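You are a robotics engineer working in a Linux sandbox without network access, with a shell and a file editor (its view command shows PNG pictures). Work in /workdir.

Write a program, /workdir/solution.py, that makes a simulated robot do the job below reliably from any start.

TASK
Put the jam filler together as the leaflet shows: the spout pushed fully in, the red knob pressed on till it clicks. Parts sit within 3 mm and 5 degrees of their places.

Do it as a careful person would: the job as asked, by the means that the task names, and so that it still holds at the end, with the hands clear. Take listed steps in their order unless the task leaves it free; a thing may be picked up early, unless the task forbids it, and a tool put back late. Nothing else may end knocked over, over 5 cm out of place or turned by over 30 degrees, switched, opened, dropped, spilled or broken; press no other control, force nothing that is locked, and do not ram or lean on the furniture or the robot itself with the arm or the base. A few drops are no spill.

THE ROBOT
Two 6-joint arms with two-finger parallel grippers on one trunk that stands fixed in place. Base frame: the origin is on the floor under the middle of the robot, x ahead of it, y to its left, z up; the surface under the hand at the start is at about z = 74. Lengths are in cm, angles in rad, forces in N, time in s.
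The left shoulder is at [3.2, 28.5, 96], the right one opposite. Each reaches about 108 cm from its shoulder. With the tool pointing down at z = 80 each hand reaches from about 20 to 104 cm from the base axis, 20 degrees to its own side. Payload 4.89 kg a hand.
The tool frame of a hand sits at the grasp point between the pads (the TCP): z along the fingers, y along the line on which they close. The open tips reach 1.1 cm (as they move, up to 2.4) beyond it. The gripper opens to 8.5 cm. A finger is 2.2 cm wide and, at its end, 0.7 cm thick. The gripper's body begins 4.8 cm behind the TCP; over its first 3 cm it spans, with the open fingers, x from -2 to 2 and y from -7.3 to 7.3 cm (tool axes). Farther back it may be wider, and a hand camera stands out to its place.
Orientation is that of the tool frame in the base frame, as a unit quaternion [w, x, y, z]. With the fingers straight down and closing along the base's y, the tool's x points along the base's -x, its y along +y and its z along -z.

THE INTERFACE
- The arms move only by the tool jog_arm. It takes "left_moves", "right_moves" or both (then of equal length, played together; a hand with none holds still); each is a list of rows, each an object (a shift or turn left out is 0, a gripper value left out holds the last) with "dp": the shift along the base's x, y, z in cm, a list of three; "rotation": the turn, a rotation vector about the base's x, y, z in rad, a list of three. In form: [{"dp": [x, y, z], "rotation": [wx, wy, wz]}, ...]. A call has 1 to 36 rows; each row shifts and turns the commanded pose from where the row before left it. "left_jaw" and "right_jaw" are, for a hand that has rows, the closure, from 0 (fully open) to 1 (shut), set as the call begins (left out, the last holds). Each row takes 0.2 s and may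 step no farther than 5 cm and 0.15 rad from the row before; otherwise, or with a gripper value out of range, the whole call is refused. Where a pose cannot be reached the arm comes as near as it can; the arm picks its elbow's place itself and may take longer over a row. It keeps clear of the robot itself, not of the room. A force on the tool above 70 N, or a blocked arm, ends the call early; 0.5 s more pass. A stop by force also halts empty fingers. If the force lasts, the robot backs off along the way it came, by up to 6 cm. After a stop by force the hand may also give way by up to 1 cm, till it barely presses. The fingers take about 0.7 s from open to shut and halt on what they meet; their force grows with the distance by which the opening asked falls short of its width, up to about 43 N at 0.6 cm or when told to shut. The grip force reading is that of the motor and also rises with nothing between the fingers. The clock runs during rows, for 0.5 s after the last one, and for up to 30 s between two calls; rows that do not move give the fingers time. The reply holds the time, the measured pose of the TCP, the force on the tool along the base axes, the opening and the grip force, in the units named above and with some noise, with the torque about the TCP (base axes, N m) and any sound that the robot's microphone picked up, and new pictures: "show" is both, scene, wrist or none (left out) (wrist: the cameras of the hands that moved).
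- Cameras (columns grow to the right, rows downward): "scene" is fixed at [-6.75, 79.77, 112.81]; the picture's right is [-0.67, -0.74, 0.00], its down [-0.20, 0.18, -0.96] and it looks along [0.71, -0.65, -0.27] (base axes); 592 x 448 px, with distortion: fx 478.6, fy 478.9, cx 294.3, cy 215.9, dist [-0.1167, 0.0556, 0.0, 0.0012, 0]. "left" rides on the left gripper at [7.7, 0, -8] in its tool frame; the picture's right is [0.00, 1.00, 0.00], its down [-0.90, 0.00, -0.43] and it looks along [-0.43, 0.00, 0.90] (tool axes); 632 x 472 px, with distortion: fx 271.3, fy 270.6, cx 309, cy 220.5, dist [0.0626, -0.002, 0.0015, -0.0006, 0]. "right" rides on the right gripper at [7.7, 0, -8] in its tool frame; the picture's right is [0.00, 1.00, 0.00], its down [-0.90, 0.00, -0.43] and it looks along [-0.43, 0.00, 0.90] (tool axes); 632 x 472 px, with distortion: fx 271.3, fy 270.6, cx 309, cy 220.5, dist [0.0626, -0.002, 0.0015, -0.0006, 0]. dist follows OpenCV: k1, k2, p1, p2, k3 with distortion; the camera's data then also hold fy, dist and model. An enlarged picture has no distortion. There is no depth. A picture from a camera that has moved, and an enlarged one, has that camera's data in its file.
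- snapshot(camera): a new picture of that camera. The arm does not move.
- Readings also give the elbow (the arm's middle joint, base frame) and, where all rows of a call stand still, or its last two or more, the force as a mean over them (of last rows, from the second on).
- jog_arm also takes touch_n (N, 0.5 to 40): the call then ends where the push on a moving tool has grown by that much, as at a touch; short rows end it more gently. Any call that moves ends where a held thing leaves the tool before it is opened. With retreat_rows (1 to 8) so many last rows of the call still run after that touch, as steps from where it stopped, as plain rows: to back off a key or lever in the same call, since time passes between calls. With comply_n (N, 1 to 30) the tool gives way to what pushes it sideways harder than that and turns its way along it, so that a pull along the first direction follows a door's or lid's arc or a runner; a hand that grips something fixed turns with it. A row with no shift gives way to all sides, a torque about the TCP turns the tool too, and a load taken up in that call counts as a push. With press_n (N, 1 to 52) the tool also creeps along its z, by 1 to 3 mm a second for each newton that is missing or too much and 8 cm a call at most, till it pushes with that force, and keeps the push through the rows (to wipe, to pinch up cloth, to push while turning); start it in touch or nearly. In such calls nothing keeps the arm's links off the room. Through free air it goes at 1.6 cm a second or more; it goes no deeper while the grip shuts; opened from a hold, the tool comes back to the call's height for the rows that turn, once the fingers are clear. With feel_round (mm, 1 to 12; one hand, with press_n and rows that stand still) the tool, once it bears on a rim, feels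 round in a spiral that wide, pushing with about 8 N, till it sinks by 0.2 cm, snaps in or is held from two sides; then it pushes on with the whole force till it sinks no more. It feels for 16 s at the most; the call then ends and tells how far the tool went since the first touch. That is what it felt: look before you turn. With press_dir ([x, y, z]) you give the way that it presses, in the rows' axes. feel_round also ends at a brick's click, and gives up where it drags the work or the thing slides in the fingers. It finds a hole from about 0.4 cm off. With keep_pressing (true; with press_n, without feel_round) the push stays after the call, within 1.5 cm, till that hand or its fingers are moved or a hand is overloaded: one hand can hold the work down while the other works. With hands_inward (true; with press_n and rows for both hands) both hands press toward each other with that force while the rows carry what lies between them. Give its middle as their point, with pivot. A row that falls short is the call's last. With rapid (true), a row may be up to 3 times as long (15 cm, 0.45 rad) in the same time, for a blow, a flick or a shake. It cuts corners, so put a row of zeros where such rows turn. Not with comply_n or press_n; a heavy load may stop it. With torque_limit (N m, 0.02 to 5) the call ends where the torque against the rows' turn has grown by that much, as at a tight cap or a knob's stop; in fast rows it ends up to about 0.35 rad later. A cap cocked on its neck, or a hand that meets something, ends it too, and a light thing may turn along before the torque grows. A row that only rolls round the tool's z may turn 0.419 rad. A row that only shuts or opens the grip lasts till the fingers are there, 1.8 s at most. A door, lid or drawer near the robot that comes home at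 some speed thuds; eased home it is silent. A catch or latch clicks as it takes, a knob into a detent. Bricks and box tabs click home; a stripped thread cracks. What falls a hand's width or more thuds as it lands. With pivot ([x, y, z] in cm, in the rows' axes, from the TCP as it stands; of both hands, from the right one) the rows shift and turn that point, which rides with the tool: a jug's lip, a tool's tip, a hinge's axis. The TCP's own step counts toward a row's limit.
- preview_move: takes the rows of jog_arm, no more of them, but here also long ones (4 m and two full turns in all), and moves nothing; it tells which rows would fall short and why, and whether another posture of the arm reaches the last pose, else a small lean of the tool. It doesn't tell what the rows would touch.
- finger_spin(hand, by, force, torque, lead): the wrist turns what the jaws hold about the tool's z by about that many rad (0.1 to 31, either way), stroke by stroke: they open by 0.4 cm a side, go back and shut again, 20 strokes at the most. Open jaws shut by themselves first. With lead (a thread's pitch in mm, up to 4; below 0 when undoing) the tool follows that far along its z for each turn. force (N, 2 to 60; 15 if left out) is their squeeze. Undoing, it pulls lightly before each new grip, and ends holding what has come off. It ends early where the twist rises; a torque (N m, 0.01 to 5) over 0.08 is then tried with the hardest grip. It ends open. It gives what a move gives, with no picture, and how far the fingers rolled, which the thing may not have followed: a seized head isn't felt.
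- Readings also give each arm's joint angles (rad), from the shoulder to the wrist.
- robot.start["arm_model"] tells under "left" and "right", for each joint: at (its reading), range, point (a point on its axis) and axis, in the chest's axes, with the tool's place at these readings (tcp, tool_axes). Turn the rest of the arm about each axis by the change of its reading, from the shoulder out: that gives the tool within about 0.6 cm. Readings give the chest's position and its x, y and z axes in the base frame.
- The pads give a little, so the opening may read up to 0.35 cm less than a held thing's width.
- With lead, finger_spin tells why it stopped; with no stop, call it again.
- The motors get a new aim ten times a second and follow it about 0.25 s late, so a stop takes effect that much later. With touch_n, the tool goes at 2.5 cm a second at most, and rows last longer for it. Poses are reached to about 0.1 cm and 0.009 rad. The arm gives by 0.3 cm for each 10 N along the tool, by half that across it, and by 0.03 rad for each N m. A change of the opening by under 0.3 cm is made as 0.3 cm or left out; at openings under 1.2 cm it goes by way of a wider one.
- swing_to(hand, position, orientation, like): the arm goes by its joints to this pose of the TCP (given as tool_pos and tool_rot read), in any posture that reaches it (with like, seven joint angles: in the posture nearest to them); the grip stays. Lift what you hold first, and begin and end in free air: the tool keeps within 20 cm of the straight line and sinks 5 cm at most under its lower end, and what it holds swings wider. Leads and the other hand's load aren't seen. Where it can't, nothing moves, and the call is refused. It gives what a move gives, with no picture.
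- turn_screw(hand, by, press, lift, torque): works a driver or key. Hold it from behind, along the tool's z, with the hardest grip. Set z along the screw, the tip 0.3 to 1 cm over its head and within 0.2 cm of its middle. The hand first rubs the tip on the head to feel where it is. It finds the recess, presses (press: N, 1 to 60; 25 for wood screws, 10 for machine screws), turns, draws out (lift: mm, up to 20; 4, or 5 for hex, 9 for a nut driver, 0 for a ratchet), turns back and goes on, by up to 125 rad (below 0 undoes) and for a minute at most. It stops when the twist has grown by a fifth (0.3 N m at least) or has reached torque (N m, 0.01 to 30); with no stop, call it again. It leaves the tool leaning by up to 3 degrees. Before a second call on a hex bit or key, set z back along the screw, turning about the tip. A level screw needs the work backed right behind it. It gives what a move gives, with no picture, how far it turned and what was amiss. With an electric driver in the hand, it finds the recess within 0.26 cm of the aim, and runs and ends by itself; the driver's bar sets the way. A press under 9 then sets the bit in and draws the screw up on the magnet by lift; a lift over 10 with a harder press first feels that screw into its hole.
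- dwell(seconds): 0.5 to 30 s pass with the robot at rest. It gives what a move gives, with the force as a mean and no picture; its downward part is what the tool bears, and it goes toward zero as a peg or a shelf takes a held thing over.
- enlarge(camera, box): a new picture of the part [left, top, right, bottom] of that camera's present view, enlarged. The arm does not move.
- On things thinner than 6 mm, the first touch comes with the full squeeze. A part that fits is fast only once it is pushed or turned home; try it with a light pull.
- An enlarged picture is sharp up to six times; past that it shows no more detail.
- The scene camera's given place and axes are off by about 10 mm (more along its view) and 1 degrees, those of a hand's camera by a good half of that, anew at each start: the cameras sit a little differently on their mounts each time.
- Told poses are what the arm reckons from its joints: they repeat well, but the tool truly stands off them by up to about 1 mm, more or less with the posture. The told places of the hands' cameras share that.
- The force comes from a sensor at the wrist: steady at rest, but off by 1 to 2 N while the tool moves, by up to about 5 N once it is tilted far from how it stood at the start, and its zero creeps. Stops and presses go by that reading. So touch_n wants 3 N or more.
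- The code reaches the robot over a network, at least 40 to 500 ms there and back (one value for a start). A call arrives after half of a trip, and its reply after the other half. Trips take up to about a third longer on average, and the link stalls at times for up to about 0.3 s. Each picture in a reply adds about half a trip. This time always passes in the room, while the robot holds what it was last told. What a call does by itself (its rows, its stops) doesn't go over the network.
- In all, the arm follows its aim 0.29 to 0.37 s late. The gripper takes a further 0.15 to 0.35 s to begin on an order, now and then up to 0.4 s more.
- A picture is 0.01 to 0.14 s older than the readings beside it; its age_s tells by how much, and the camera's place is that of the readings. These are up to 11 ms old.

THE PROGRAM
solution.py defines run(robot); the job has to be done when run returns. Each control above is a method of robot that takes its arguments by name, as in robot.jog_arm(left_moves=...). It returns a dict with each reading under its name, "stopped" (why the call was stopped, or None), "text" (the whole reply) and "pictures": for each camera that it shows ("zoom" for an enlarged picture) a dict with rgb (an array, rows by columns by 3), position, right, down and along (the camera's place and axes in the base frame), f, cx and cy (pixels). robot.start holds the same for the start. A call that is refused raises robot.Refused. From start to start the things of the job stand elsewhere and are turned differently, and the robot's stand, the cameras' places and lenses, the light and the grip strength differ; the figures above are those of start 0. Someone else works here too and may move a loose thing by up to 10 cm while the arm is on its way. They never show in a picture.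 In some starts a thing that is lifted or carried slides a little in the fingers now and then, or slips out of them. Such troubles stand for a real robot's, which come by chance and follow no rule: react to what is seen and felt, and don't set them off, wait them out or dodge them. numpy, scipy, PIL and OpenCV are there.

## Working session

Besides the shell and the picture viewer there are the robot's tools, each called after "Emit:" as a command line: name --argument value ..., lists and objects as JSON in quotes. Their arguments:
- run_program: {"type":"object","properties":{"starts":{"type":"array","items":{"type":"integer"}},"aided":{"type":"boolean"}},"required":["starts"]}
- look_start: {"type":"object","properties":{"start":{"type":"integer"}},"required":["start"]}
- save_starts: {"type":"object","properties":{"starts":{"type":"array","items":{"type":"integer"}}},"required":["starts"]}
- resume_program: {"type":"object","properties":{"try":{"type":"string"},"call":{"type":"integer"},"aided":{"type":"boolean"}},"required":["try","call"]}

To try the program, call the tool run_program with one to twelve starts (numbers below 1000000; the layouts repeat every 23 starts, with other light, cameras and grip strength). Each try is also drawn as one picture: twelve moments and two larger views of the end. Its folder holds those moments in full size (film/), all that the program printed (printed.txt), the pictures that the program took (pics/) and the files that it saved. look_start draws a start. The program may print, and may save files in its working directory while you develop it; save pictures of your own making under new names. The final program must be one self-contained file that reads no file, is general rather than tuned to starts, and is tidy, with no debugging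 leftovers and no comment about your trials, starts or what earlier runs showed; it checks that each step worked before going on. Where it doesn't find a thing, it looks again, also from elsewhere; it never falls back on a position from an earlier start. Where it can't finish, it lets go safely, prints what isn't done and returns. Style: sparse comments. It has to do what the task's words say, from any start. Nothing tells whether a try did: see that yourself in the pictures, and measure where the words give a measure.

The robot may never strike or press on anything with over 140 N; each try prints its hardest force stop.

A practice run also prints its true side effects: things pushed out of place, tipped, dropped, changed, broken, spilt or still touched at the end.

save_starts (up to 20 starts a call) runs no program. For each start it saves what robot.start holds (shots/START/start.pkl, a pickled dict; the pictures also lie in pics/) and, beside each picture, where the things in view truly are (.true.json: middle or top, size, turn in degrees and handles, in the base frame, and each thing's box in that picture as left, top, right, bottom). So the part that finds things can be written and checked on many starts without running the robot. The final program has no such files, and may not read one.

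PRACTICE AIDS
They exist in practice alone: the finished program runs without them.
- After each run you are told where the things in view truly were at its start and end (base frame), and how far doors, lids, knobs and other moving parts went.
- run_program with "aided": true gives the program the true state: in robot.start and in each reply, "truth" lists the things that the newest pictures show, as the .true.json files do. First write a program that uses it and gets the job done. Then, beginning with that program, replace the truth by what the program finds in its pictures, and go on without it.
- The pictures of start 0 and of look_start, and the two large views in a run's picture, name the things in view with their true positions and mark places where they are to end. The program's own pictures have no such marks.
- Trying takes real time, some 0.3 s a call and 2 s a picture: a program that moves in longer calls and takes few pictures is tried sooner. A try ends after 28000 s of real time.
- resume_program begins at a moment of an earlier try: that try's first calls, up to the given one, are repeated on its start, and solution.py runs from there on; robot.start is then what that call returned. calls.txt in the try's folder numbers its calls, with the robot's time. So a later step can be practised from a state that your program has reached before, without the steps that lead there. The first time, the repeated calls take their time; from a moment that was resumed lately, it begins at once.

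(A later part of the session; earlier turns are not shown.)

```bash
cd /workdir/dev; cat p3_things.py p4_robot.py p5_hand.py
```

```text
# ---------------------------------------------------------------- the things of the job

def cylinder(radius, low, high):
    return Lathe([(0, low), (radius, low), (radius, high), (0, high)])


# Parts have z along their axis, from the end that is fitted first; the ball has its middle at 0.
SHAPES = {
    "ball": Lathe([(0.8 * np.sin(a) * (a < 3.1), -0.8 * np.cos(a)) for a in np.linspace(0, np.pi, 19)]),
    "spring": Lathe([(0.85, 0), (1.05, 0), (1.05, 3.2), (0.85, 3.2)]),
    "plunger": Lathe([(0, 0), (0.9, 0), (1.03, 0.15), (1.03, 2), (0.6, 2), (0.6, 11.4), (0.4, 11.4),
                      (0.4, 12.48), (0.28, 12.6), (0, 12.6)]),
    "hopper": Lathe([(1.65, 0), (2.06, 0), (2.06, 1.8), (5.12, 5.5), (5.12, 8), (4.84, 8), (4.84, 5.5),
                     (1.65, 1.75)]),
    "cover": Lathe([(0.65, 0), (4.6, 0), (4.6, 0.7), (5.3, 0.7), (5.3, 1), (1.3, 1), (1.3, 2.7), (1.2, 2.8),
                    (0.65, 2.8)]),
    "knob": Lathe([(0.55, 0), (1.09, 0), (1.52, 0.6), (1.8, 1.12), (1.8, 2.1), (1.6, 2.53), (0.82, 3.1),
                   (0, 3.1), (0, 1.3), (0.42, 1.3), (0.42, 0.15)], crease=44),
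    "spout": Lathe([(0, 0), (0.45, 0), (0.6, 0.17), (0.6, 1.8), (1.05, 1.8), (1.15, 1.9), (1.15, 3.9),
                    (1.05, 4), (0.42, 4), (0.42, 7.9), (0.3, 8.4), (0, 8.4)]),
}
LOOKS = {**SHAPES, "spring": Coil(0.97, 0.075, 3.2, 7, 0.85)}
RESTS = {"ball": (0,), "spring": (0, 90), "plunger": (88, 0), "hopper": (0, 61, 38, 180), "cover": (0, 160),
         "knob": (0, 137, 90, 180), "spout": (90,)}
SKINS = {name: shape.surface(0.25 + shape.radius / 8) for name, shape in SHAPES.items()}

# The pump's and the board's frames lie on the board's top, on the pump's axis; the port faces -x.
PORT = along((0, 0, 4.7), -X)
BARREL = Body(
    Lathe([(0, 1.5), (2.9, 1.5), (2.9, 1.88), (2.6, 2.2), (2.6, 6.8), (2.4, 7), (1.6, 7), (1.6, 8.45),
           (1.45, 8.6), (1.25, 8.6), (1.1, 8.45), (1.1, 3.6), (0, 3.6)]),
    (Lathe([(0, 2), (1.2, 2), (1.2, 4.67), (0.8, 4.67), (0.62, 4.48), (0.62, 2.7), (0, 2.7)]), PORT))
PLATE = Block((-8.5, -7.5, 0.3), (5.5, 7.5, 1.45), 0.4)
PUMP = Body(*BARREL.shapes, PLATE)
BOARD = Body(
    Block((-17, -26, -1.2), (8, 26, 0), 1.0),
    (cylinder(1.5, 0, 1.3), frame((1, -18, 0))),
    (cylinder(0.75, 0, 1.3), frame((-11.5, 20, 0))),
    (cylinder(0.9, 0, 1.2), frame((-12, 13, 0))),
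    (Lathe([(1.2, 0), (1.9, 0), (1.9, 2.2), (1.2, 2.2)]), frame((3, 12, 0))),
    Block((-14.75, 3.95, 0), (-12.25, 4.85, 2.15)),
    Block((-14.7, -1.45, 0), (-12.3, -0.55, 2.15)))
HOLDERS = {"ball": frame((-12, 13, 1.8)), "plunger": frame((3, 12, 0)), "spout": along((-13.5, 5.3, 2), -Y)}
SEATS = {"ball": frame(3.6 * Z), "spring": frame(3.6 * Z), "plunger": frame(6.8 * Z), "hopper": frame(7 * Z),
         "cover": frame(14.3 * Z), "knob": frame(18.2 * Z), "spout": PORT @ frame(2.9 * Z)}
# Measured back from each seat: where a part meets what is already there, and where it may be let go.
ENTRIES = {"ball": (6.2,), "spring": (5,), "plunger": (1.8,), "hopper": (12.4, 1.6), "cover": (5.1,), "knob": (1.2,),
           "spout": (1.8,)}
RELEASES = {"ball": (5.7, 6.0, 6.3), "spring": (3.7, 4.1, 4.5), "plunger": (0,), "hopper": (0, 0.8), "cover": (0,),
            "knob": (0.15,), "spout": (0,)}
STAND = Body(*PUMP.shapes, *BOARD.shapes)
SURFACE = 74.0
TABLE = Block((-21, -44, -40), (90, 110, -1.2))
TRAYS = Block((18.3, -47, -2), (60, 4.5, 3.4))
SURROUNDS = Body(TABLE, TRAYS, Block((23, 4.5, -2), (60, 110, 7)), Block((-150, -80, -80), (90, -54.5, 150)))
UNSEEN = Block((-21, -44, 0), (22, 40, 13))
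LEAFLET = Body((Block((0, -21, 0), (0.3, 21, 30.4)), frame((-9.65, 0, 0.3), turn(Y, 30.5))),
               Block((-9.65, -21, 0), (9.65, 21, 0.3)))
LEAFLET_SOLID = Body(*LEAFLET.shapes, Block((-3, -16, 0), (9.6, 16, 11)), Block((1, -16, 11), (6.5, 16, 20)))


def clearance(obstacles, points, radii=0.0, enough=3.0):
    """The least gap between the obstacles and each row of spheres, up to enough."""
    flat = points.reshape(-1, 3)
    radii = np.broadcast_to(radii, points.shape[:-1]).ravel()
    gap = np.full(len(flat), enough)
    low, high = flat - radii[:, None] - enough, flat + radii[:, None] + enough
    for body, T in obstacles:
        for shape, place in getattr(body, "shapes", [(body, np.eye(4))]):
            place = T @ place
            centre, half = apply(place, shape.centre), np.abs(place[:3, :3]) @ shape.half
            near = np.flatnonzero(low[:, 2] < centre[2] + half[2])
            near = near[((low[near] < centre + half) & (high[near] > centre - half)).all(1)]
            if len(near):
                gap[near] = np.minimum(gap[near], shape.distance(apply(inverse(place), flat[near])) - radii[near])
    return gap.reshape(points.shape[:-1]).min(-1)


class Room:
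    """Where everything was last seen."""

    def __init__(self):
        self.board = self.pump = self.leaflet = None
        self.parts = {}
        self.surveyed = False

    def obstacles(self, skip=()):
        known = [(SURROUNDS, self.board), (BOARD, self.board), (PUMP, self.pump), (LEAFLET_SOLID, self.leaflet)]
        if not self.surveyed:
            known.append((UNSEEN, self.board))
        known += [(SHAPES[name], T) for name, T in self.parts.items() if name not in skip]
        return [(shape, T) for shape, T in known if T is not None]

    def blinds(self, skip=()):
        known = [(BOARD, self.board), (PUMP, self.pump), (LEAFLET, self.leaflet)]
        known += [(SHAPES[name], T) for name, T in self.parts.items() if name not in skip and name != "spring"]
        return [(shape, T) for shape, T in known if T is not None and not (shape is PUMP and "pump" in skip)]

    def way_out(self, name):
        """The straight move that frees a part from where it lies."""
        T, seat = self.parts[name], self.pump @ SEATS[name]
        off = inverse(seat) @ T
        if length(off[:2, 3]) < 1.5 and -1 < off[2, 3] < 14 and off[2, 2] > 0.9:
            return seat[:3, 2] * max(ENTRIES[name][0] + 1.5 - off[2, 3], 2)
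        lifts = np.outer((1.5, 2.5, 3.5, 5), Z)
        return lifts[clearance(self.obstacles((name,)), apply(T, SKINS[name]) + lifts[:, None], enough=1.0).argmax()]

    def in_sight(self, points, eye, skip=()):
        seen = np.ones(len(points), bool)
        for shape, T in self.blinds(skip):
            into = inverse(T)
            seen &= ~hidden(shape, apply(into, points), apply(into, eye), 0.08)
        return seen


# ---------------------------------------------------------------- the robot's shape and joints

DOWN = np.diag([-1.0, 1, -1])
WIDE = 8.52
CAMERA = frame((8.2, 0, -9.6), turn(Y, -25.4))
HAND_CENTRES = np.array([(0, 0, -0.5), (0, 3.5, -4), (0, -3.5, -4), (0, 3, -8.5), (0, -3, -8.5), (8.2, 0, -9.6),
                         (-4, 0, -10), (0, 0, -13), (0, 0, -17)])
HAND_RADII = vec(3.2, 4, 4, 4.3, 4.3, 2.8, 3, 4.3, 4.3)


def fingertip(opening):
    """How far the fingertips reach beyond the TCP."""
    return np.sqrt(5.75 ** 2 - (opening / 2 - 0.56) ** 2) - 3.3


def closure(opening):
    return float(np.clip(1 - opening / WIDE, 0, 1))


def link(a, b, thickness, width):
    a, b = vec(0, *a), vec(0, *b)
    z = unit(b - a)
    box = Block((-width / 2, -thickness / 2, -0.4), (width / 2, thickness / 2, length(b - a) + 0.4))
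    return box, frame(a, np.column_stack([X, np.cross(z, X), z]))


@functools.lru_cache(None)
def gripper(opening):
    """The gripper's body in the tool frame, and spheres that fill it."""
    y, tip = opening / 2, fingertip(opening)
    swing = 0.7 - np.arcsin((y - 0.56) / 5.75)
    knee = (3.06 + 3.21 * np.cos(swing - 0.19), -8.35 + 3.21 * np.sin(swing - 0.19))
    pad = Block((-1.1, y, tip - 3.85), (1.1, y + 0.72, tip))
    finger = [(Block((-0.75, y + 0.7, tip - 3.9), (0.75, y + 1.42, tip - 0.6)), np.eye(4)),
              link((y + 0.9, tip - 4.3), (y + 2.77, tip - 5.1), 1.4, 2.8),
              link((y + 0.76, tip - 4.6), (1.32, -7.75), 1.3, 3.9),
              link((y + 2.77, tip - 5.1), knee, 1.3, 2.0)]
    other = frame(R=turn(Z, 180))
    boxes = finger + [(box, other @ T) for box, T in finger] + [
        (Block((-1.7, -2.0, -8), (1.7, 2.0, -5)), np.eye(4)),
        (Block((-2, -4.2, -10.8), (2, 4.2, -6.8)), np.eye(4)),
        (Block((-5.7, -1.5, -12.2), (-3.2, 1.5, -8.2)), np.eye(4)),
        (Block((-1.5, -1.6, -1.5), (1.5, 1.6, 1.5)), CAMERA)]
    spheres = [(pad.grid(0.72), 0.0), (apply(other, pad.grid(0.72)), 0.0), (vec(5.5, 0, -11.4)[None], 1.7),
               (np.outer(np.arange(-13, -29, -2.5), Z), 4.9)]
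    for box, T in boxes:
        r = box.half.min()
        spheres.append((apply(T, box.grid(1.5 * r, 0.8 * r)), 1.15 * r + 0.25))
    body = Body((pad, np.eye(4)), (pad, other), *boxes[:-1])
    return body, np.vstack([p for p, _ in spheres]), np.concatenate([np.full(len(p), r) for p, r in spheres])


class Arm:
    """Kinematics with the elbow up and the wrist unflipped; the left arm mirrors the right."""
    UPPER, FORE, ASIDE, WRIST, TOOL = 42.5, 39.2, 13.35, 10.0, 24.2
    LOW = vec(-1.0, -1.0, 0.22, -1.0, 0.2, -2.95)
    HIGH = vec(1.6, 1.8, 2.7, 4.6, 2.8, 2.95)
    LEVER = vec(85, 85, 55, 28, 25, 9)
    RADII = np.r_[np.full(7, 6.8), np.full(9, 5.4), np.full(5, 5.0)]

    def __init__(self, side, start):
        self.mirror = vec(1, -1, 1) if side == "left" else vec(1, 1, 1)
        self.base = np.add(start["chest position"], start["arm_model"][side]["point"][0])

    def joints(self, T):
        """The joint angles for each tool pose, and whether they are in range."""
        x, z = T[:, :3, 0] * self.mirror, T[:, :3, 2] * self.mirror
        centre = (T[:, :3, 3] - self.base) * self.mirror - self.TOOL * z
        pan = np.arctan2(centre[:, 1], centre[:, 0]) - np.arcsin(np.minimum(self.ASIDE / length(centre[:, :2]), 1))
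        ahead = np.column_stack([np.cos(pan), np.sin(pan), 0 * pan])
        bend = np.arccos(np.clip((z * np.cross(Z, ahead)).sum(1), -1, 1))
        pitch = np.arctan2((z * ahead).sum(1), -z[:, 2])
        u = -np.cos(pitch)[:, None] * ahead - np.sin(pitch)[:, None] * Z
        wrist = centre + self.WRIST * u
        r, h = (wrist * ahead).sum(1), wrist[:, 2]
        cosine = (r * r + h * h - self.UPPER ** 2 - self.FORE ** 2) / (2 * self.UPPER * self.FORE)
        elbow = np.arccos(np.clip(cosine, -1, 1))
        lift = np.arctan2(r, h) - np.arctan2(self.FORE * np.sin(elbow), self.UPPER + self.FORE * np.cos(elbow))
        roll = np.arctan2((x * np.cross(z, u)).sum(1), (x * u).sum(1))
        q = np.column_stack([pan, lift, elbow, lift + elbow + pitch, bend, roll])
        return q, ((q > self.LOW) & (q < self.HIGH)).all(1)

    @classmethod
    def strain(cls, q):
        """A price for postures near the ends of the joints' ranges."""
        return (np.clip(1 - np.minimum(q - cls.LOW, cls.HIGH - q) / 0.35, 0, 1) ** 2).sum(-1)

    def place(self, q):
        """The tool poses for rows of joint angles, and the centres of spheres along the links."""
        pan, lift, elbow, nod, bend, roll = q.T[:, :, None]
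        ahead = np.cos(pan) * X + np.sin(pan) * Y
        aside = np.cross(Z, ahead)
        pitch = nod - lift - elbow
        knee = self.UPPER * (np.sin(lift) * ahead + np.cos(lift) * Z)
        wrist = knee + self.FORE * (np.sin(lift + elbow) * ahead + np.cos(lift + elbow) * Z)
        u = -np.cos(pitch) * ahead - np.sin(pitch) * Z
        z = np.cos(bend) * aside + np.sin(bend) * (np.sin(pitch) * ahead - np.cos(pitch) * Z)
        x = np.cos(roll) * u + np.sin(roll) * np.cross(z, u)
        corner = wrist + self.ASIDE * aside
        T = np.tile(np.eye(4), (len(q), 1, 1))
        T[:, :3, 0], T[:, :3, 2] = x * self.mirror, z * self.mirror
        T[:, :3, 1] = np.cross(T[:, :3, 2], T[:, :3, 0])
        T[:, :3, 3] = (corner - self.WRIST * u + self.TOOL * z) * self.mirror + self.base
        links = [knee * k + 13.8 * aside for k in (0.4, 0.6, 0.8, 1)] + [knee + k * aside for k in (-1, 6, 16)]
        links += [knee + (wrist - knee) * k + 0.7 * aside for k in np.linspace(0.15, 1, 8)] + [wrist - 1.5 * aside]
        links += [wrist + 4.5 * aside, wrist + 9 * aside, corner + 2 * u, corner - 2 * u, corner - 6 * u]
        return T, np.stack(links, 1) * self.mirror + self.base


# ---------------------------------------------------------------- moving and looking

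RUN_UP = 3.0
RELEASE_SPARE = 1.2


class Trouble(Exception):
    """A step did not go as it should."""


class Missing(Exception):
    """A part can't be found."""


class Hand:
    def __init__(self, robot, side, room):
        self.robot, self.side, self.room = robot, side, room
        self.arm, self.heard = Arm(side, robot.start), ""
        self.read(robot.start)
        self.aim = self.pose
        self.camera = Camera(robot, side, self.pose)
        self.other = None
        self.load = self.hold = self.width = None

    def read(self, reply):
        w, x, y, z = reply[self.side + "_tool_rot"]
        self.pose = frame(reply[self.side + "_tool_pos"], Rotation.from_quat([x, y, z, w]).as_matrix())
        self.opening = reply[self.side + "_opening"]
        self.force = np.array(reply[self.side + "_ft_force"])
        self.heard += "".join(line for line in reply["text"].splitlines() if line.startswith("heard"))
        self.reply = reply

    def jog(self, poses=(), width=None, pace=4.0, still=0, **options):
        """Go through the poses in straight rows; gives the reason for an early stop, if any."""
        rows, origin = [], self.aim
        for T in poses:
            d = difference(T, self.aim)
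            n = int(max(length(d[:3]) / pace, length(d[3:]) / (0.035 * pace))) + 1
            rows += [{"dp": (d[:3] / n).tolist(), "rotation": (d[3:] / n).tolist()}] * n
            self.aim = T
        rows += [{}] * still
        if width is not None:
            options[self.side + "_jaw"] = closure(width)
        for part in np.array_split(np.arange(len(rows)), (len(rows) + 35) // 36):
            self.read(self.robot.jog_arm(**{self.side + "_moves": [rows[i] for i in part]}, **options))
            if self.reply["stopped"]:
                break
        error = difference(self.pose, self.aim)
        stopped = self.reply["stopped"]
        if stopped and "row's line" in stopped:
            way = difference(self.aim, origin)
            share = (self.pose - origin)[:3, 3] @ way[:3] / max(way[:3] @ way[:3], 1e-9)
            self.aim = nudged(origin, share * way, origin[:3, 3])
        elif stopped or "press_n" in options or length(error[:3]) > 0.3 or length(error[3:]) > 0.025:
            self.aim = self.pose
        if self.load and self.opening < 0.45 * self.width:
            name, self.load = self.load, None
            raise Trouble(f"the {name} slipped out of the fingers")
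        return stopped

    def reach(self, poses, **options):
        """Go through free air, and insist on arriving."""
        goal = poses[-1]
        stopped = self.jog(poses, **options)
        if not stopped and self.aim is not goal and length(difference(self.pose, goal)[:3]) < 2:
            stopped = self.jog([goal], pace=1.0)
        if stopped or self.aim is not goal:
            raise Trouble(f"the {self.side} arm did not arrive ({stopped})")

    def bringing(self, target):
        """The tool pose that puts the load at target, its spin aside."""
        T = self.pose @ self.hold
        return (frame(target[:3, 3] - T[:3, 3]) if self.load == "ball" else motion(T, target)) @ self.pose

    def let_go(self):
        """Open a little and draw the fingers back."""
        self.load = None
        self.jog(width=self.width + RELEASE_SPARE, still=2)
        self.jog([shifted(self.aim, -RELEASE_SPARE * RUN_UP * self.aim[:3, 2])], pace=1.0, touch_n=8)

    def spheres(self):
        links = self.arm.place(self.arm.joints(self.pose[None])[0])[1][0]
        return np.vstack([links, apply(self.pose, HAND_CENTRES)]), np.r_[Arm.RADII, HAND_RADII]

    def gaps(self, T, opening=None, skip=(), alone=False):
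        """The room left round the arm at each tool pose; below 0 where it would touch or can't go.

        With alone, its load and the other arm are left out.
        """
        q, ok = self.arm.joints(T)
        gap = np.where(ok, 3.0, -9.0)
        if not ok.any():
            return gap
        T, obstacles = T[ok], self.room.obstacles(skip)
        links, hand = self.arm.place(q[ok])[1], carry(T, HAND_CENTRES)
        folded = length(hand[:, :, None] - links[:, None, 9:17]) - HAND_RADII[:, None] - 5
        g = np.minimum(clearance(obstacles, links, Arm.RADII), folded.min((1, 2)))
        if not alone:
            theirs, radii = self.other.spheres()
            apart = length(np.hstack([links, hand])[:, :, None] - theirs) - radii[:, None] - radii - 2.5
            g = np.minimum(g, apart.min((1, 2)))
        _, points, radii = gripper(round(self.opening if opening is None else opening, 1))
        close = (g > -0.5) & (clearance(obstacles, hand, HAND_RADII, 2.0) < 2.0)
        if close.any():
            g[close] = np.minimum(g[close], clearance(obstacles, carry(T[close], points), radii))
        if self.load and not alone:
            g = np.minimum(g, clearance(obstacles, carry(T @ self.hold, SKINS[self.load])))
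        gap[ok] = g
        return gap

    def route(self, goal, tries=120):
        """Tool poses along a clear path, or None; it runs straight and turns as the joints would."""
        ends = np.array([self.aim, goal])
        margins = self.gaps(ends)
        if margins[1] < 0:
            return None

        def leg(a, b):
            qa, qb = self.arm.joints(np.array([a, b]))[0]
            share = np.linspace(0, 1, int(length((qb - qa) * Arm.LEVER) / 2) + 2)[1:, None]
            T = self.arm.place(qa + share * (qb - qa))[0]
            T[:, :3, 3] = a[:3, 3] + share * (b - a)[:3, 3]
            return T

        def clear(*stops):
            T = np.vstack([leg(a, b) for a, b in zip(stops, stops[1:])])
            q, ok = self.arm.joints(np.vstack([ends[:1], T]))
            if not ok[1:].all() or np.abs(np.diff(q, axis=0)).max() > 0.35:
                return None
            needed = np.min([m - 0.1 + 0.04 * length((q[1:] - e) * Arm.LEVER) for m, e in zip(margins, q[[0, -1]])], 0)
            for some in (slice(0, None, 5), slice(None)):
                if (self.gaps(T[some]) < np.minimum(needed[some], 1.3)).any():
                    return None
            return T

        def beside(T, scatter):
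            via = shifted(T, Z * RNG.uniform(0, 8 + scatter) - T[:3, 2] * RNG.uniform(0, 3 + scatter)
                          + (RNG.normal(size=3) - X) * scatter)
            return via if self.arm.joints(via[None])[1][0] else T

        path = clear(*ends)
        for k in range(tries):
            if path is not None:
                break
            a, b = beside(ends[0], k / 10), beside(ends[1], k / 10)
            between = leg(a, b)
            vias = ((a, b), (b,), (a,), (a, beside(between[len(between) // 2], k / 10), b))[k % 4]
            path = clear(ends[0], *vias, ends[1])
        return path

    def travel(self, goal, path=None):
        path = self.route(goal) if path is None else path
        if path is None:
            raise Trouble(f"no clear way for the {self.side} arm")
        pace = 3.0 if self.load else 4.2
        stops = [self.aim]
        for T, after in zip(path, path[1:]):
            d = difference(after, stops[-1])
            if max(length(d[:3]), length(d[3:]) / 0.035) > pace:
                stops.append(T)
        self.reach(stops[1:] + [goal], pace=pace, still=1)

    def park(self):
        home = frame(self.arm.base + self.arm.mirror * (34, 10, 12), DOWN)
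        if length(difference(self.pose, home)) > 1:
            self.travel(home)

    def blind(self):
        return gripper(round(self.opening, 1))[0], self.pose

    def picture(self, point=None, radius=None):
        return self.camera.picture(self.pose, [self.blind()], point, radius)

    def face(self, point, distance, sight, scatter=0.4, spot=None, heading=None, marks=None, skip=(), most=np.inf):
        """Bring the camera to where it sees the point, about along sight and at that spot of its picture."""
        n = 700
        sights = unit(unit(sight) + RNG.normal(size=(n, 3)) * RNG.random((n, 1)) * scatter)
        spots = RNG.uniform((-0.4, -0.5), (0.4, 0.05), (n, 2)) if spot is None else np.tile(spot, (n, 1))
        cameras = np.tile(np.eye(4), (n, 1, 1))
        cameras[:, :3, 3] = eyes = point - distance * sights
        cameras[:, :3, :3] = (bases(sights, RNG.normal(size=(n, 3)))
                              @ bases(np.column_stack([spots, np.ones(n)]), X).transpose(0, 2, 1))
        T = cameras @ inverse(self.camera.lens @ self.camera.mount)
        q, ok = self.arm.joints(T)
        price = length((q - self.arm.joints(self.pose[None])[0]) * Arm.LEVER) / 50 + Arm.strain(q)
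        price += np.where(ok, length(sights - unit(sight)) * 2 / scatter, np.inf)
        if heading is not None:
            price += 3 * length(cameras[:, :3, 0] - heading)
        best = np.argsort(price)[:min(300, ok.sum())]
        best = best[self.gaps(T[best]) > 1.5][:20]
        unseen = {i: 1 - self.room.in_sight(point[None] if marks is None else marks, eyes[i], skip).mean() for i in best}
        for i in sorted(best, key=lambda i: price[i] + 8 * unseen[i])[:4]:
            path = self.route(T[i], 40) if unseen[i] < most else None
            if path is not None:
                self.travel(T[i], path)
                return True
        return False
```

```bash
cd /workdir/dev; cat p6_find.py p7_plan.py
```

```text
# ---------------------------------------------------------------- finding things

def channels(view):
    return np.moveaxis(cv2.GaussianBlur(view.rgb.astype(np.float32), (0, 0), 1.0), 2, 0)


def redness(view):
    r, g, b = channels(view)
    return (r - np.maximum(g, b)) / (r + 25)


def best_of(fits):
    return max(fits, key=lambda fit: fit.score, default=None)


def find_stand(views):
    """The board with the pump on it, from the pump's red plate."""
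    seeds = []
    for view in views:
        mask = cv2.morphologyEx((redness(view) > 0.36).astype(np.uint8), cv2.MORPH_OPEN, np.ones((3, 3)))
        for contour in cv2.findContours(mask, cv2.RETR_EXTERNAL, cv2.CHAIN_APPROX_SIMPLE)[0]:
            (x, y), sides, yaw = cv2.minAreaRect(view.on_level(contour[:, 0], SURFACE + 2.7)[:, :2].astype(np.float32))
            seeds.append((np.abs(np.subtract(sides, 14.5)).sum(), x, y, (yaw + 45) % 90 - 45))
    return best_of(Fit(STAND, frame((x, y, SURFACE + 1.2), turn(Z, yaw)) @ frame(1.5 * X), views,
                       freedom((1.5, 1.5, 0.5), 0, 4), points=700) for miss, x, y, yaw in sorted(seeds)[:4] if miss < 12)


def find_leaflet(views, board):
    seeds = (board @ frame((x, 51, -1.2), turn(Z, yaw)) for x in (-7, -3, 1) for yaw in (-4, 4))
    return best_of(Fit(LEAFLET, T, views, freedom((2, 1.5, 0), 0, 4), points=600) for T in seeds)


def calibrate(shots, pump):
    """The pump's pose and how each hand's camera sits on its mount, from (hand, view) pairs."""
    hands, mark = list({hand: 0 for hand, _ in shots}), vec(0, 0, 6.5)

    def misses(x):
        T, mounts = nudged(pump, np.r_[x[:3], 0, 0, x[3]], pump[:3, 3]), x[4:].reshape(-1, 6)
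        found = [(mounts / np.repeat((0.45, 0.008), 3)).ravel()]
        for hand, view, seen in sightings:
            m = mounts[hands.index(hand)]
            expected = inverse(view.told @ frame(m[:3], rotation(m[3:]))) @ T
            miss, ray = apply(expected, mark) - apply(seen, mark), unit(apply(seen, mark))
            found += [(miss - 0.85 * (miss @ ray) * ray) / 0.03, difference(expected, seen)[3:] / 0.006]
        return np.concatenate(found)

    for reach in (0.8, 0.25):
        sightings = []
        for hand, view in shots:
            view.remount(hand.camera.mount)
            fit = Fit(BARREL, pump, [view], freedom(reach, 0, 2))
            fit = Fit(BARREL, fit.T, [view], freedom(0.15, 1, 1), points=500)
            if fit.score > 0.25:
                sightings.append((hand, view, inverse(view.T) @ fit.T))
        if min(sum(hand is seer for seer, _, _ in sightings) for hand in hands) < 4:
            return None
        x = least_squares(misses, np.zeros(4 + 6 * len(hands)), loss="soft_l1", f_scale=2).x
        pump = nudged(pump, np.r_[x[:3], 0, 0, x[3]], pump[:3, 3])
        for hand, m in zip(hands, x[4:].reshape(-1, 6)):
            hand.camera.mount = frame(m[:3], rotation(m[3:]))
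    return pump


def tint(name, view, scale):
    """How well each pixel has the part's colour, or the spring's fine lines, from 0 to 1."""
    if name == "spring":
        disc = cv2.getStructuringElement(cv2.MORPH_ELLIPSE, (2 * int(scale / 4) + 3,) * 2)
        closed, opened = (cv2.morphologyEx(cv2.GaussianBlur(view.rgb, (0, 0), 0.6), how, disc)
                          for how in (cv2.MORPH_CLOSE, cv2.MORPH_OPEN))
        ripple = (closed - opened).max(2)
        return np.clip((ripple - 1.5 * np.median(ripple)) / 25, 0, 1)
    r, g, b = channels(view)
    high, low = np.maximum(np.maximum(r, g), b), np.minimum(np.minimum(r, g), b)
    if name == "ball":
        return np.clip(((b - r) / (b + 15) - 0.15) / 0.15, 0, 1)
    if name == "knob":
        return np.clip((redness(view) - 0.25) / 0.15, 0, 1)
    if name == "spout":
        return np.clip(((g - b) / (g + 10) - 0.42) / 0.12, 0, 1)
    if name == "cover":
        return np.clip((0.36 - (high - low) / (high + 1)) / 0.1, 0, 1) * np.clip(low / 50 - 1, 0, 1)
    return np.ones_like(r)


def resting(name, tilt, yaw):
    """The pose of a part that lies on the plane z = 0 with its middle over the origin."""
    shape, R = SHAPES[name], turn(Z, yaw) @ turn(Y, tilt)
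    r, h = shape.outline.T
    height = (r * np.sin(np.radians(tilt)) - (h - shape.centre[2]) * R[2, 2]).max()
    return frame(Z * height - R @ shape.centre, R)


def footings(room, name, step, near=None, within=0.0):
    """A grid of places on the table, the board and the pump's plate where a part might rest."""
    spots = np.stack(np.meshgrid(np.arange(-22, 22, step), np.arange(-44, 40, step), 0), -1).reshape(-1, 3)
    spots = apply(room.board, spots)
    if near is not None:
        spots = spots[length((spots - near)[:, :2]) < within]
    off_board = BOARD.shapes[0][0].distance(apply(inverse(room.board), spots) - 0.1 * Z)
    off_plate = PLATE.distance(apply(inverse(room.pump), spots) + Z)
    overhang = 0.45 * SHAPES[name].half[0]
    return np.vstack([spots[off_board > 0] - 1.2 * Z, spots[(off_board < overhang) & (off_plate > 0)],
                      spots[off_plate < overhang] + 1.5 * Z])


def match(shape, T, spots, view, field):
    """How well the picture's edges run as the shape's would, in every direction, for T shifted to each spot."""
    middle = spots.mean(0)
    eye, step = apply(inverse(shifted(T, middle)), view.eye), getattr(shape, "spacing", shape.radius) / 5
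    points, tangents = shape.edges(eye, step)
    keep = ~hidden(shape, points, eye)
    points, tangents = apply(T, points[keep]), tangents[keep] @ T[:3, :3].T
    uv = view.project(points + middle)
    dx, dy = unit(view.project(points + middle + 0.01 * tangents) - uv).T
    way = np.column_stack([dy * dy - dx * dx, -2 * dx * dy])
    groups = np.maximum(way @ vec((1, 0, -1, 0), (0, 1, 0, -1)), 0) ** 2
    groups *= shares(uv, 1.3 * step * view.scale(middle))[:, None]
    groups /= groups.sum(0) + 0.5
    q = ((spots - view.eye) @ view.R).astype(np.float32)[:, None] + (points @ view.R).astype(np.float32)
    found = view.sample(field, q[..., :2] * (np.float32(view.f) / q[..., 2:]) + view.c.astype(np.float32))
    met = found.reshape(len(spots), -1) @ (way[:, :, None] * groups[:, None]).reshape(-1, 4).astype(np.float32)
    return met.mean(1) - 0.7 * met.std(1)


def search(name, views, room, near=None, within=0.0, count=6, enough=np.inf):
    """Fits of a part at its most promising places and resting poses, best first."""
    shape = SHAPES[name]
    step, lift = min(0.6, 0.12 * shape.radius + 0.1), Z * max(shape.half.min(), 1.3 * (name == "spring"))
    spots = footings(room, name, step, near, within)
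    spots = spots[clearance(room.obstacles(skip=(name,)), (spots + lift)[:, None]) > 0.45 * lift[2]]
    seen, colour, fields = np.zeros((len(views), len(spots)), bool), np.zeros(len(spots)), []
    for view, sees in zip(views, seen):
        view.screens = room.blinds(skip=(name,))
        sees[:] = view.sees(spots + lift)
        scale = view.scale(spots[sees].mean(0)) if sees.any() else 10
        fields.append(view.directions(0.55 * step * scale))
        patch = int(1 + {"spout": 3, "spring": 1.5}.get(name, 1.2) * lift[2] * scale)
        column, row = view.project(spots[sees] + lift).astype(int).T
        colour[sees] += cv2.blur(tint(name, view, scale), (patch, patch))[row, column]
    colour /= seen.sum(0) + 0.3
    keep = colour > {"spout": 0.12, "spring": 0.25}.get(name, 0.35)
    spots, seen, colour = spots[keep], seen[:, keep], colour[keep]
    tiles = np.floor((spots[:, :2] - (0 if near is None else near[:2] - 7)) / 14) @ (1, 100)
    fits = []
    for tilts in (RESTS[name][:1], RESTS[name][1:]):
        yaws = np.arange(0, 180 if name == "spring" else 360, 15 if shape.radius > 4 else 30)
        poses = [resting(name, tilt, yaw) for tilt in tilts for yaw in (yaws if tilt % 180 else (0,))]
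        if not poses or not len(spots) or any(fit.score > enough for fit in fits):
            break
        merit = np.zeros((len(poses), len(spots)))
        for tile, (view, sees, field) in itertools.product(np.unique(tiles), zip(views, seen, fields)):
            some = np.flatnonzero((tiles == tile) & sees)
            for T, row in zip(poses, merit) if len(some) else ():
                row[some] += match(LOOKS[name], T, spots[some], view, field)
        merit = merit * (1 + colour) / (seen.sum(0) + 0.7) + colour * (name == "spring")
        axes = np.array([T[:3, 2] for T in poses])
        for _ in range(min(count, 2 + len(poses))):
            i, j = np.unravel_index(merit.argmax(), merit.shape)
            if merit[i, j] <= 0:
                break
            close = length(spots - spots[j]) < 1 + 0.2 * shape.radius
            fits.append(refit(name, shifted(poses[i], spots[j]), views, room, 0.4, 7))
            fits[-1].rank = fits[-1].score + 2 * colour[close].max() * (name == "spring")
            merit[:, close] *= 0.8
            merit[np.ix_(axes @ axes[i] > 0.85, close)] = 0
    return sorted(fits, key=lambda fit: -fit.rank)


def refit(name, T, views, room, shift, tilt):
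    for view in views:
        view.screens = room.blinds(skip=(name,))
    return Fit(LOOKS[name], T, views, freedom(shift, tilt * (name != "ball"), 90 * (name == "spring"), T[:3, 2]))


def in_bore(name, view, pump):
    """Whether a look down the pump's bore shows the ball's blue or the spring's coils."""
    return True


# ---------------------------------------------------------------- choosing a grip

# Width, (height on the part, depth in the fingers) in order of liking, and leans of the tool from the axis.
GRIPS = {
    "ball": (1.6, ((0, 0.45),), (0,)),
    "spring": (2.1, ((2.3, 0.7), (2.3, 0.4), (2.3, 0.1)), (0, 10, 20, 30, 40, *range(50, 91, 5))),
    "plunger": (1.2, ((9.5, 1.3), (6.5, 1.0), (6.5, 0.4), (6.5, 0)), range(0, 91, 10)),
    "hopper": (4.12, ((0.6, 1.0), (0.6, 0.6)), range(60, 181, 10)),
    "cover": (2.6, ((2.05, 0.7), (2.1, 0.45)), range(0, 31, 10)),
    "knob": (3.6, ((1.6, 0.8), (1.6, 0.4), (1.9, 0.3)), range(0, 181, 10)),
    "spout": (2.3, ((3.4, 0.7), (3.3, 0.4)), range(40, 91, 10)),
}
SET_DOWN = {**RESTS, "plunger": (88,), "hopper": (0, 61), "cover": (0,), "knob": (0, 57, 90)}
SPINS = np.array([frame(R=turn(Z, a)) for a in range(0, 360, 10)])
FLIP = frame(3.2 * Z, turn(X, 180))


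class Grip:
    """A way to hold a part, with one of its points that deep in the fingers; hold is its pose in the tool frame."""

    def __init__(self, name, width, point, depth, lean, spare, price):
        self.name, self.width, self.spare = name, width, spare
        R = turn(Y, 180 - lean)
        self.hold = frame(Z * (fingertip(width) - depth) - R @ point, R)
        self.price = price + abs(lean) / 70 + 0.6 * (2 - spare)

    def fits(self):
        """Whether the fingers can come in round the part and close on it."""
        for opening, back in [(0.5, 0)] + [(self.spare, back) for back in (0, 1, 2, 4)]:
            _, points, radii = gripper(round(self.width + opening, 1))
            if (SHAPES[self.name].distance(apply(inverse(self.hold), points - back * Z)) - radii).min() < -0.05:
                return False
        return True


@functools.lru_cache(None)
def grips(name):
    width, places, leans = GRIPS[name]
    found = [Grip(name, width, height * Z, depth, sign * lean, spare, 0.4 * k)
             for k, (height, depth) in enumerate(places) for lean in leans for sign in (1, -1)[:1 + (lean > 0)]
             for spare in (2, 1)]
    if name == "hopper":
        found += [Grip(name, 0.4, vec(0, side, 8), 2 - abs(lean) / 65, lean, spare, 0)
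                  for lean in range(-50, 51, 10) for side in (4.93, -4.93) for spare in (2, 1.2)]
    return sorted((grip for grip in found if grip.fits()), key=lambda grip: grip.price)


def equivalents(name, T):
    """The poses in which a part looks the same as at T."""
    if name == "ball":
        return np.array([frame(T[:3, 3]) @ spin @ frame(R=turn(Y, lean)) for lean in (0, 15, -15, 30, -30)
                         for spin in SPINS])
    return np.vstack([along(end[:3, 3], end[:3, 2]) @ SPINS for end in [T] + [T @ FLIP] * (name == "spring")])


def rate(hand, name, T, width, spare, way):
    """A price for each tool pose, to be passed along way with the part and along the fingers without."""
    q, ok = hand.arm.joints(T)
    gap = np.where(ok, 3.0, -1.0)
    poses = [(shifted(T, share * way), width) for share in (0, 0.25, 0.6, 1)]
    poses += [(shifted(T, -back * T[:, :3, 2]), width + spare) for back in spare * RUN_UP * vec(0, 0.25, 0.6, 1)]
    strain = Arm.strain(q)
    for some, opening in poses:
        live = np.flatnonzero(gap > 0.07)
        if len(live):
            gap[live] = np.minimum(gap[live], hand.gaps(some[live], opening, (name,), alone=True))
            strain[live] = np.maximum(strain[live], Arm.strain(hand.arm.joints(some[live])[0]))
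    price = strain + np.maximum(0.6 - gap, 0) + 0.8 * (1 + T[:, 2, 2]) + 0.05 * np.abs(q[:, 5])
    return np.where(gap > 0.07, price, np.inf)


class Goal:
    """Poses for a part, each with a price, and the straight way by which it leaves them."""

    def __init__(self, poses, prices, way):
        self.poses, self.prices, self.way = np.array(poses), np.array(prices), way

    def best(self, hand, name, hold, width, spare=RELEASE_SPARE):
        """The cheapest tool pose, its price and the part's pose there."""
        T = self.poses @ inverse(frame(hold[:3, 3], bases(hold[:3, 2], np.cross(Y, hold[:3, 2]))))
        price = rate(hand, name, T, width, spare, self.way) + self.prices
        return T[price.argmin()], price.min(), self.poses[price.argmin()]


def seat_goal(name, room):
    seat = room.pump @ SEATS[name]
    options = [(T, 0.3 * k) for k, lift in enumerate(RELEASES[name])
               for T in equivalents(name, seat @ frame(lift * Z)) if T[:3, 2] @ seat[:3, 2] > 0]
    return Goal(*zip(*options), seat[:3, 2] * (ENTRIES[name][0] + 2.5 - RELEASES[name][0]))


def rest_goal(name, room):
    """Resting poses at roomy places on the board; those that face up or toward the robot are easiest to take."""
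    if name == "ball":
        poses = equivalents(name, room.board @ HOLDERS[name])
        return Goal(poses, np.zeros(len(poses)), 4 * Z)
    grid = Block((-13, -22, 0), (4, 22, 0)).grid(2.0)
    spots, edge = apply(room.board, grid), ((12.5, 26) - np.abs(grid[:, :2] + (4.5, 0))).min(1)
    others = [(Body(*BOARD.shapes[1:]), room.board)]
    others += [(shape, T) for shape, T in room.obstacles(skip=(name,)) if shape not in (BOARD, SURROUNDS)]
    options = []
    for tilt, yaw in itertools.product(SET_DOWN[name], range(0, 360, 20)):
        T = resting(name, tilt, yaw)
        free = clearance(others, apply(T, SKINS[name][::3]) + spots[:, None], enough=5.0)
        free = np.minimum(free, edge - 0.5 * SHAPES[name].radius) + 0.3 * RNG.random(len(free))
        for _ in range(3):
            if free.max() > 1.3:
                price = angle(T[:3, 2], vec(-0.4, 0, 1)) / 25 + (5 - free.max()) / 4
                options += [(shifted(T, spots[free.argmax()]) @ spin, price) for spin in SPINS[::18]]
            free[length(spots - spots[free.argmax()]) < 7] = 0
    if not options:
        raise Trouble(f"no room to set the {name} down")
    return Goal(*zip(*options), 4 * Z)


def choose(name, hands, room, goal):
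    """The best hand, grip and tool pose for taking a part to a goal, or None."""
    poses, lift = equivalents(name, room.parts[name]), room.way_out(name)
    source, best, cheapest = Goal(poses, np.zeros(len(poses)), lift), None, np.inf
    for grip in grips(name):
        if grip.price + goal.prices.min() + 0.2 > cheapest:
            break
        for hand in hands:
            T, price, _ = source.best(hand, name, grip.hold, grip.width, grip.spare)
            if price + grip.price < cheapest:
                price += grip.price + goal.best(hand, name, grip.hold, grip.width)[1]
                if price < cheapest:
                    best, cheapest = (hand, grip, T), price
    return best
```

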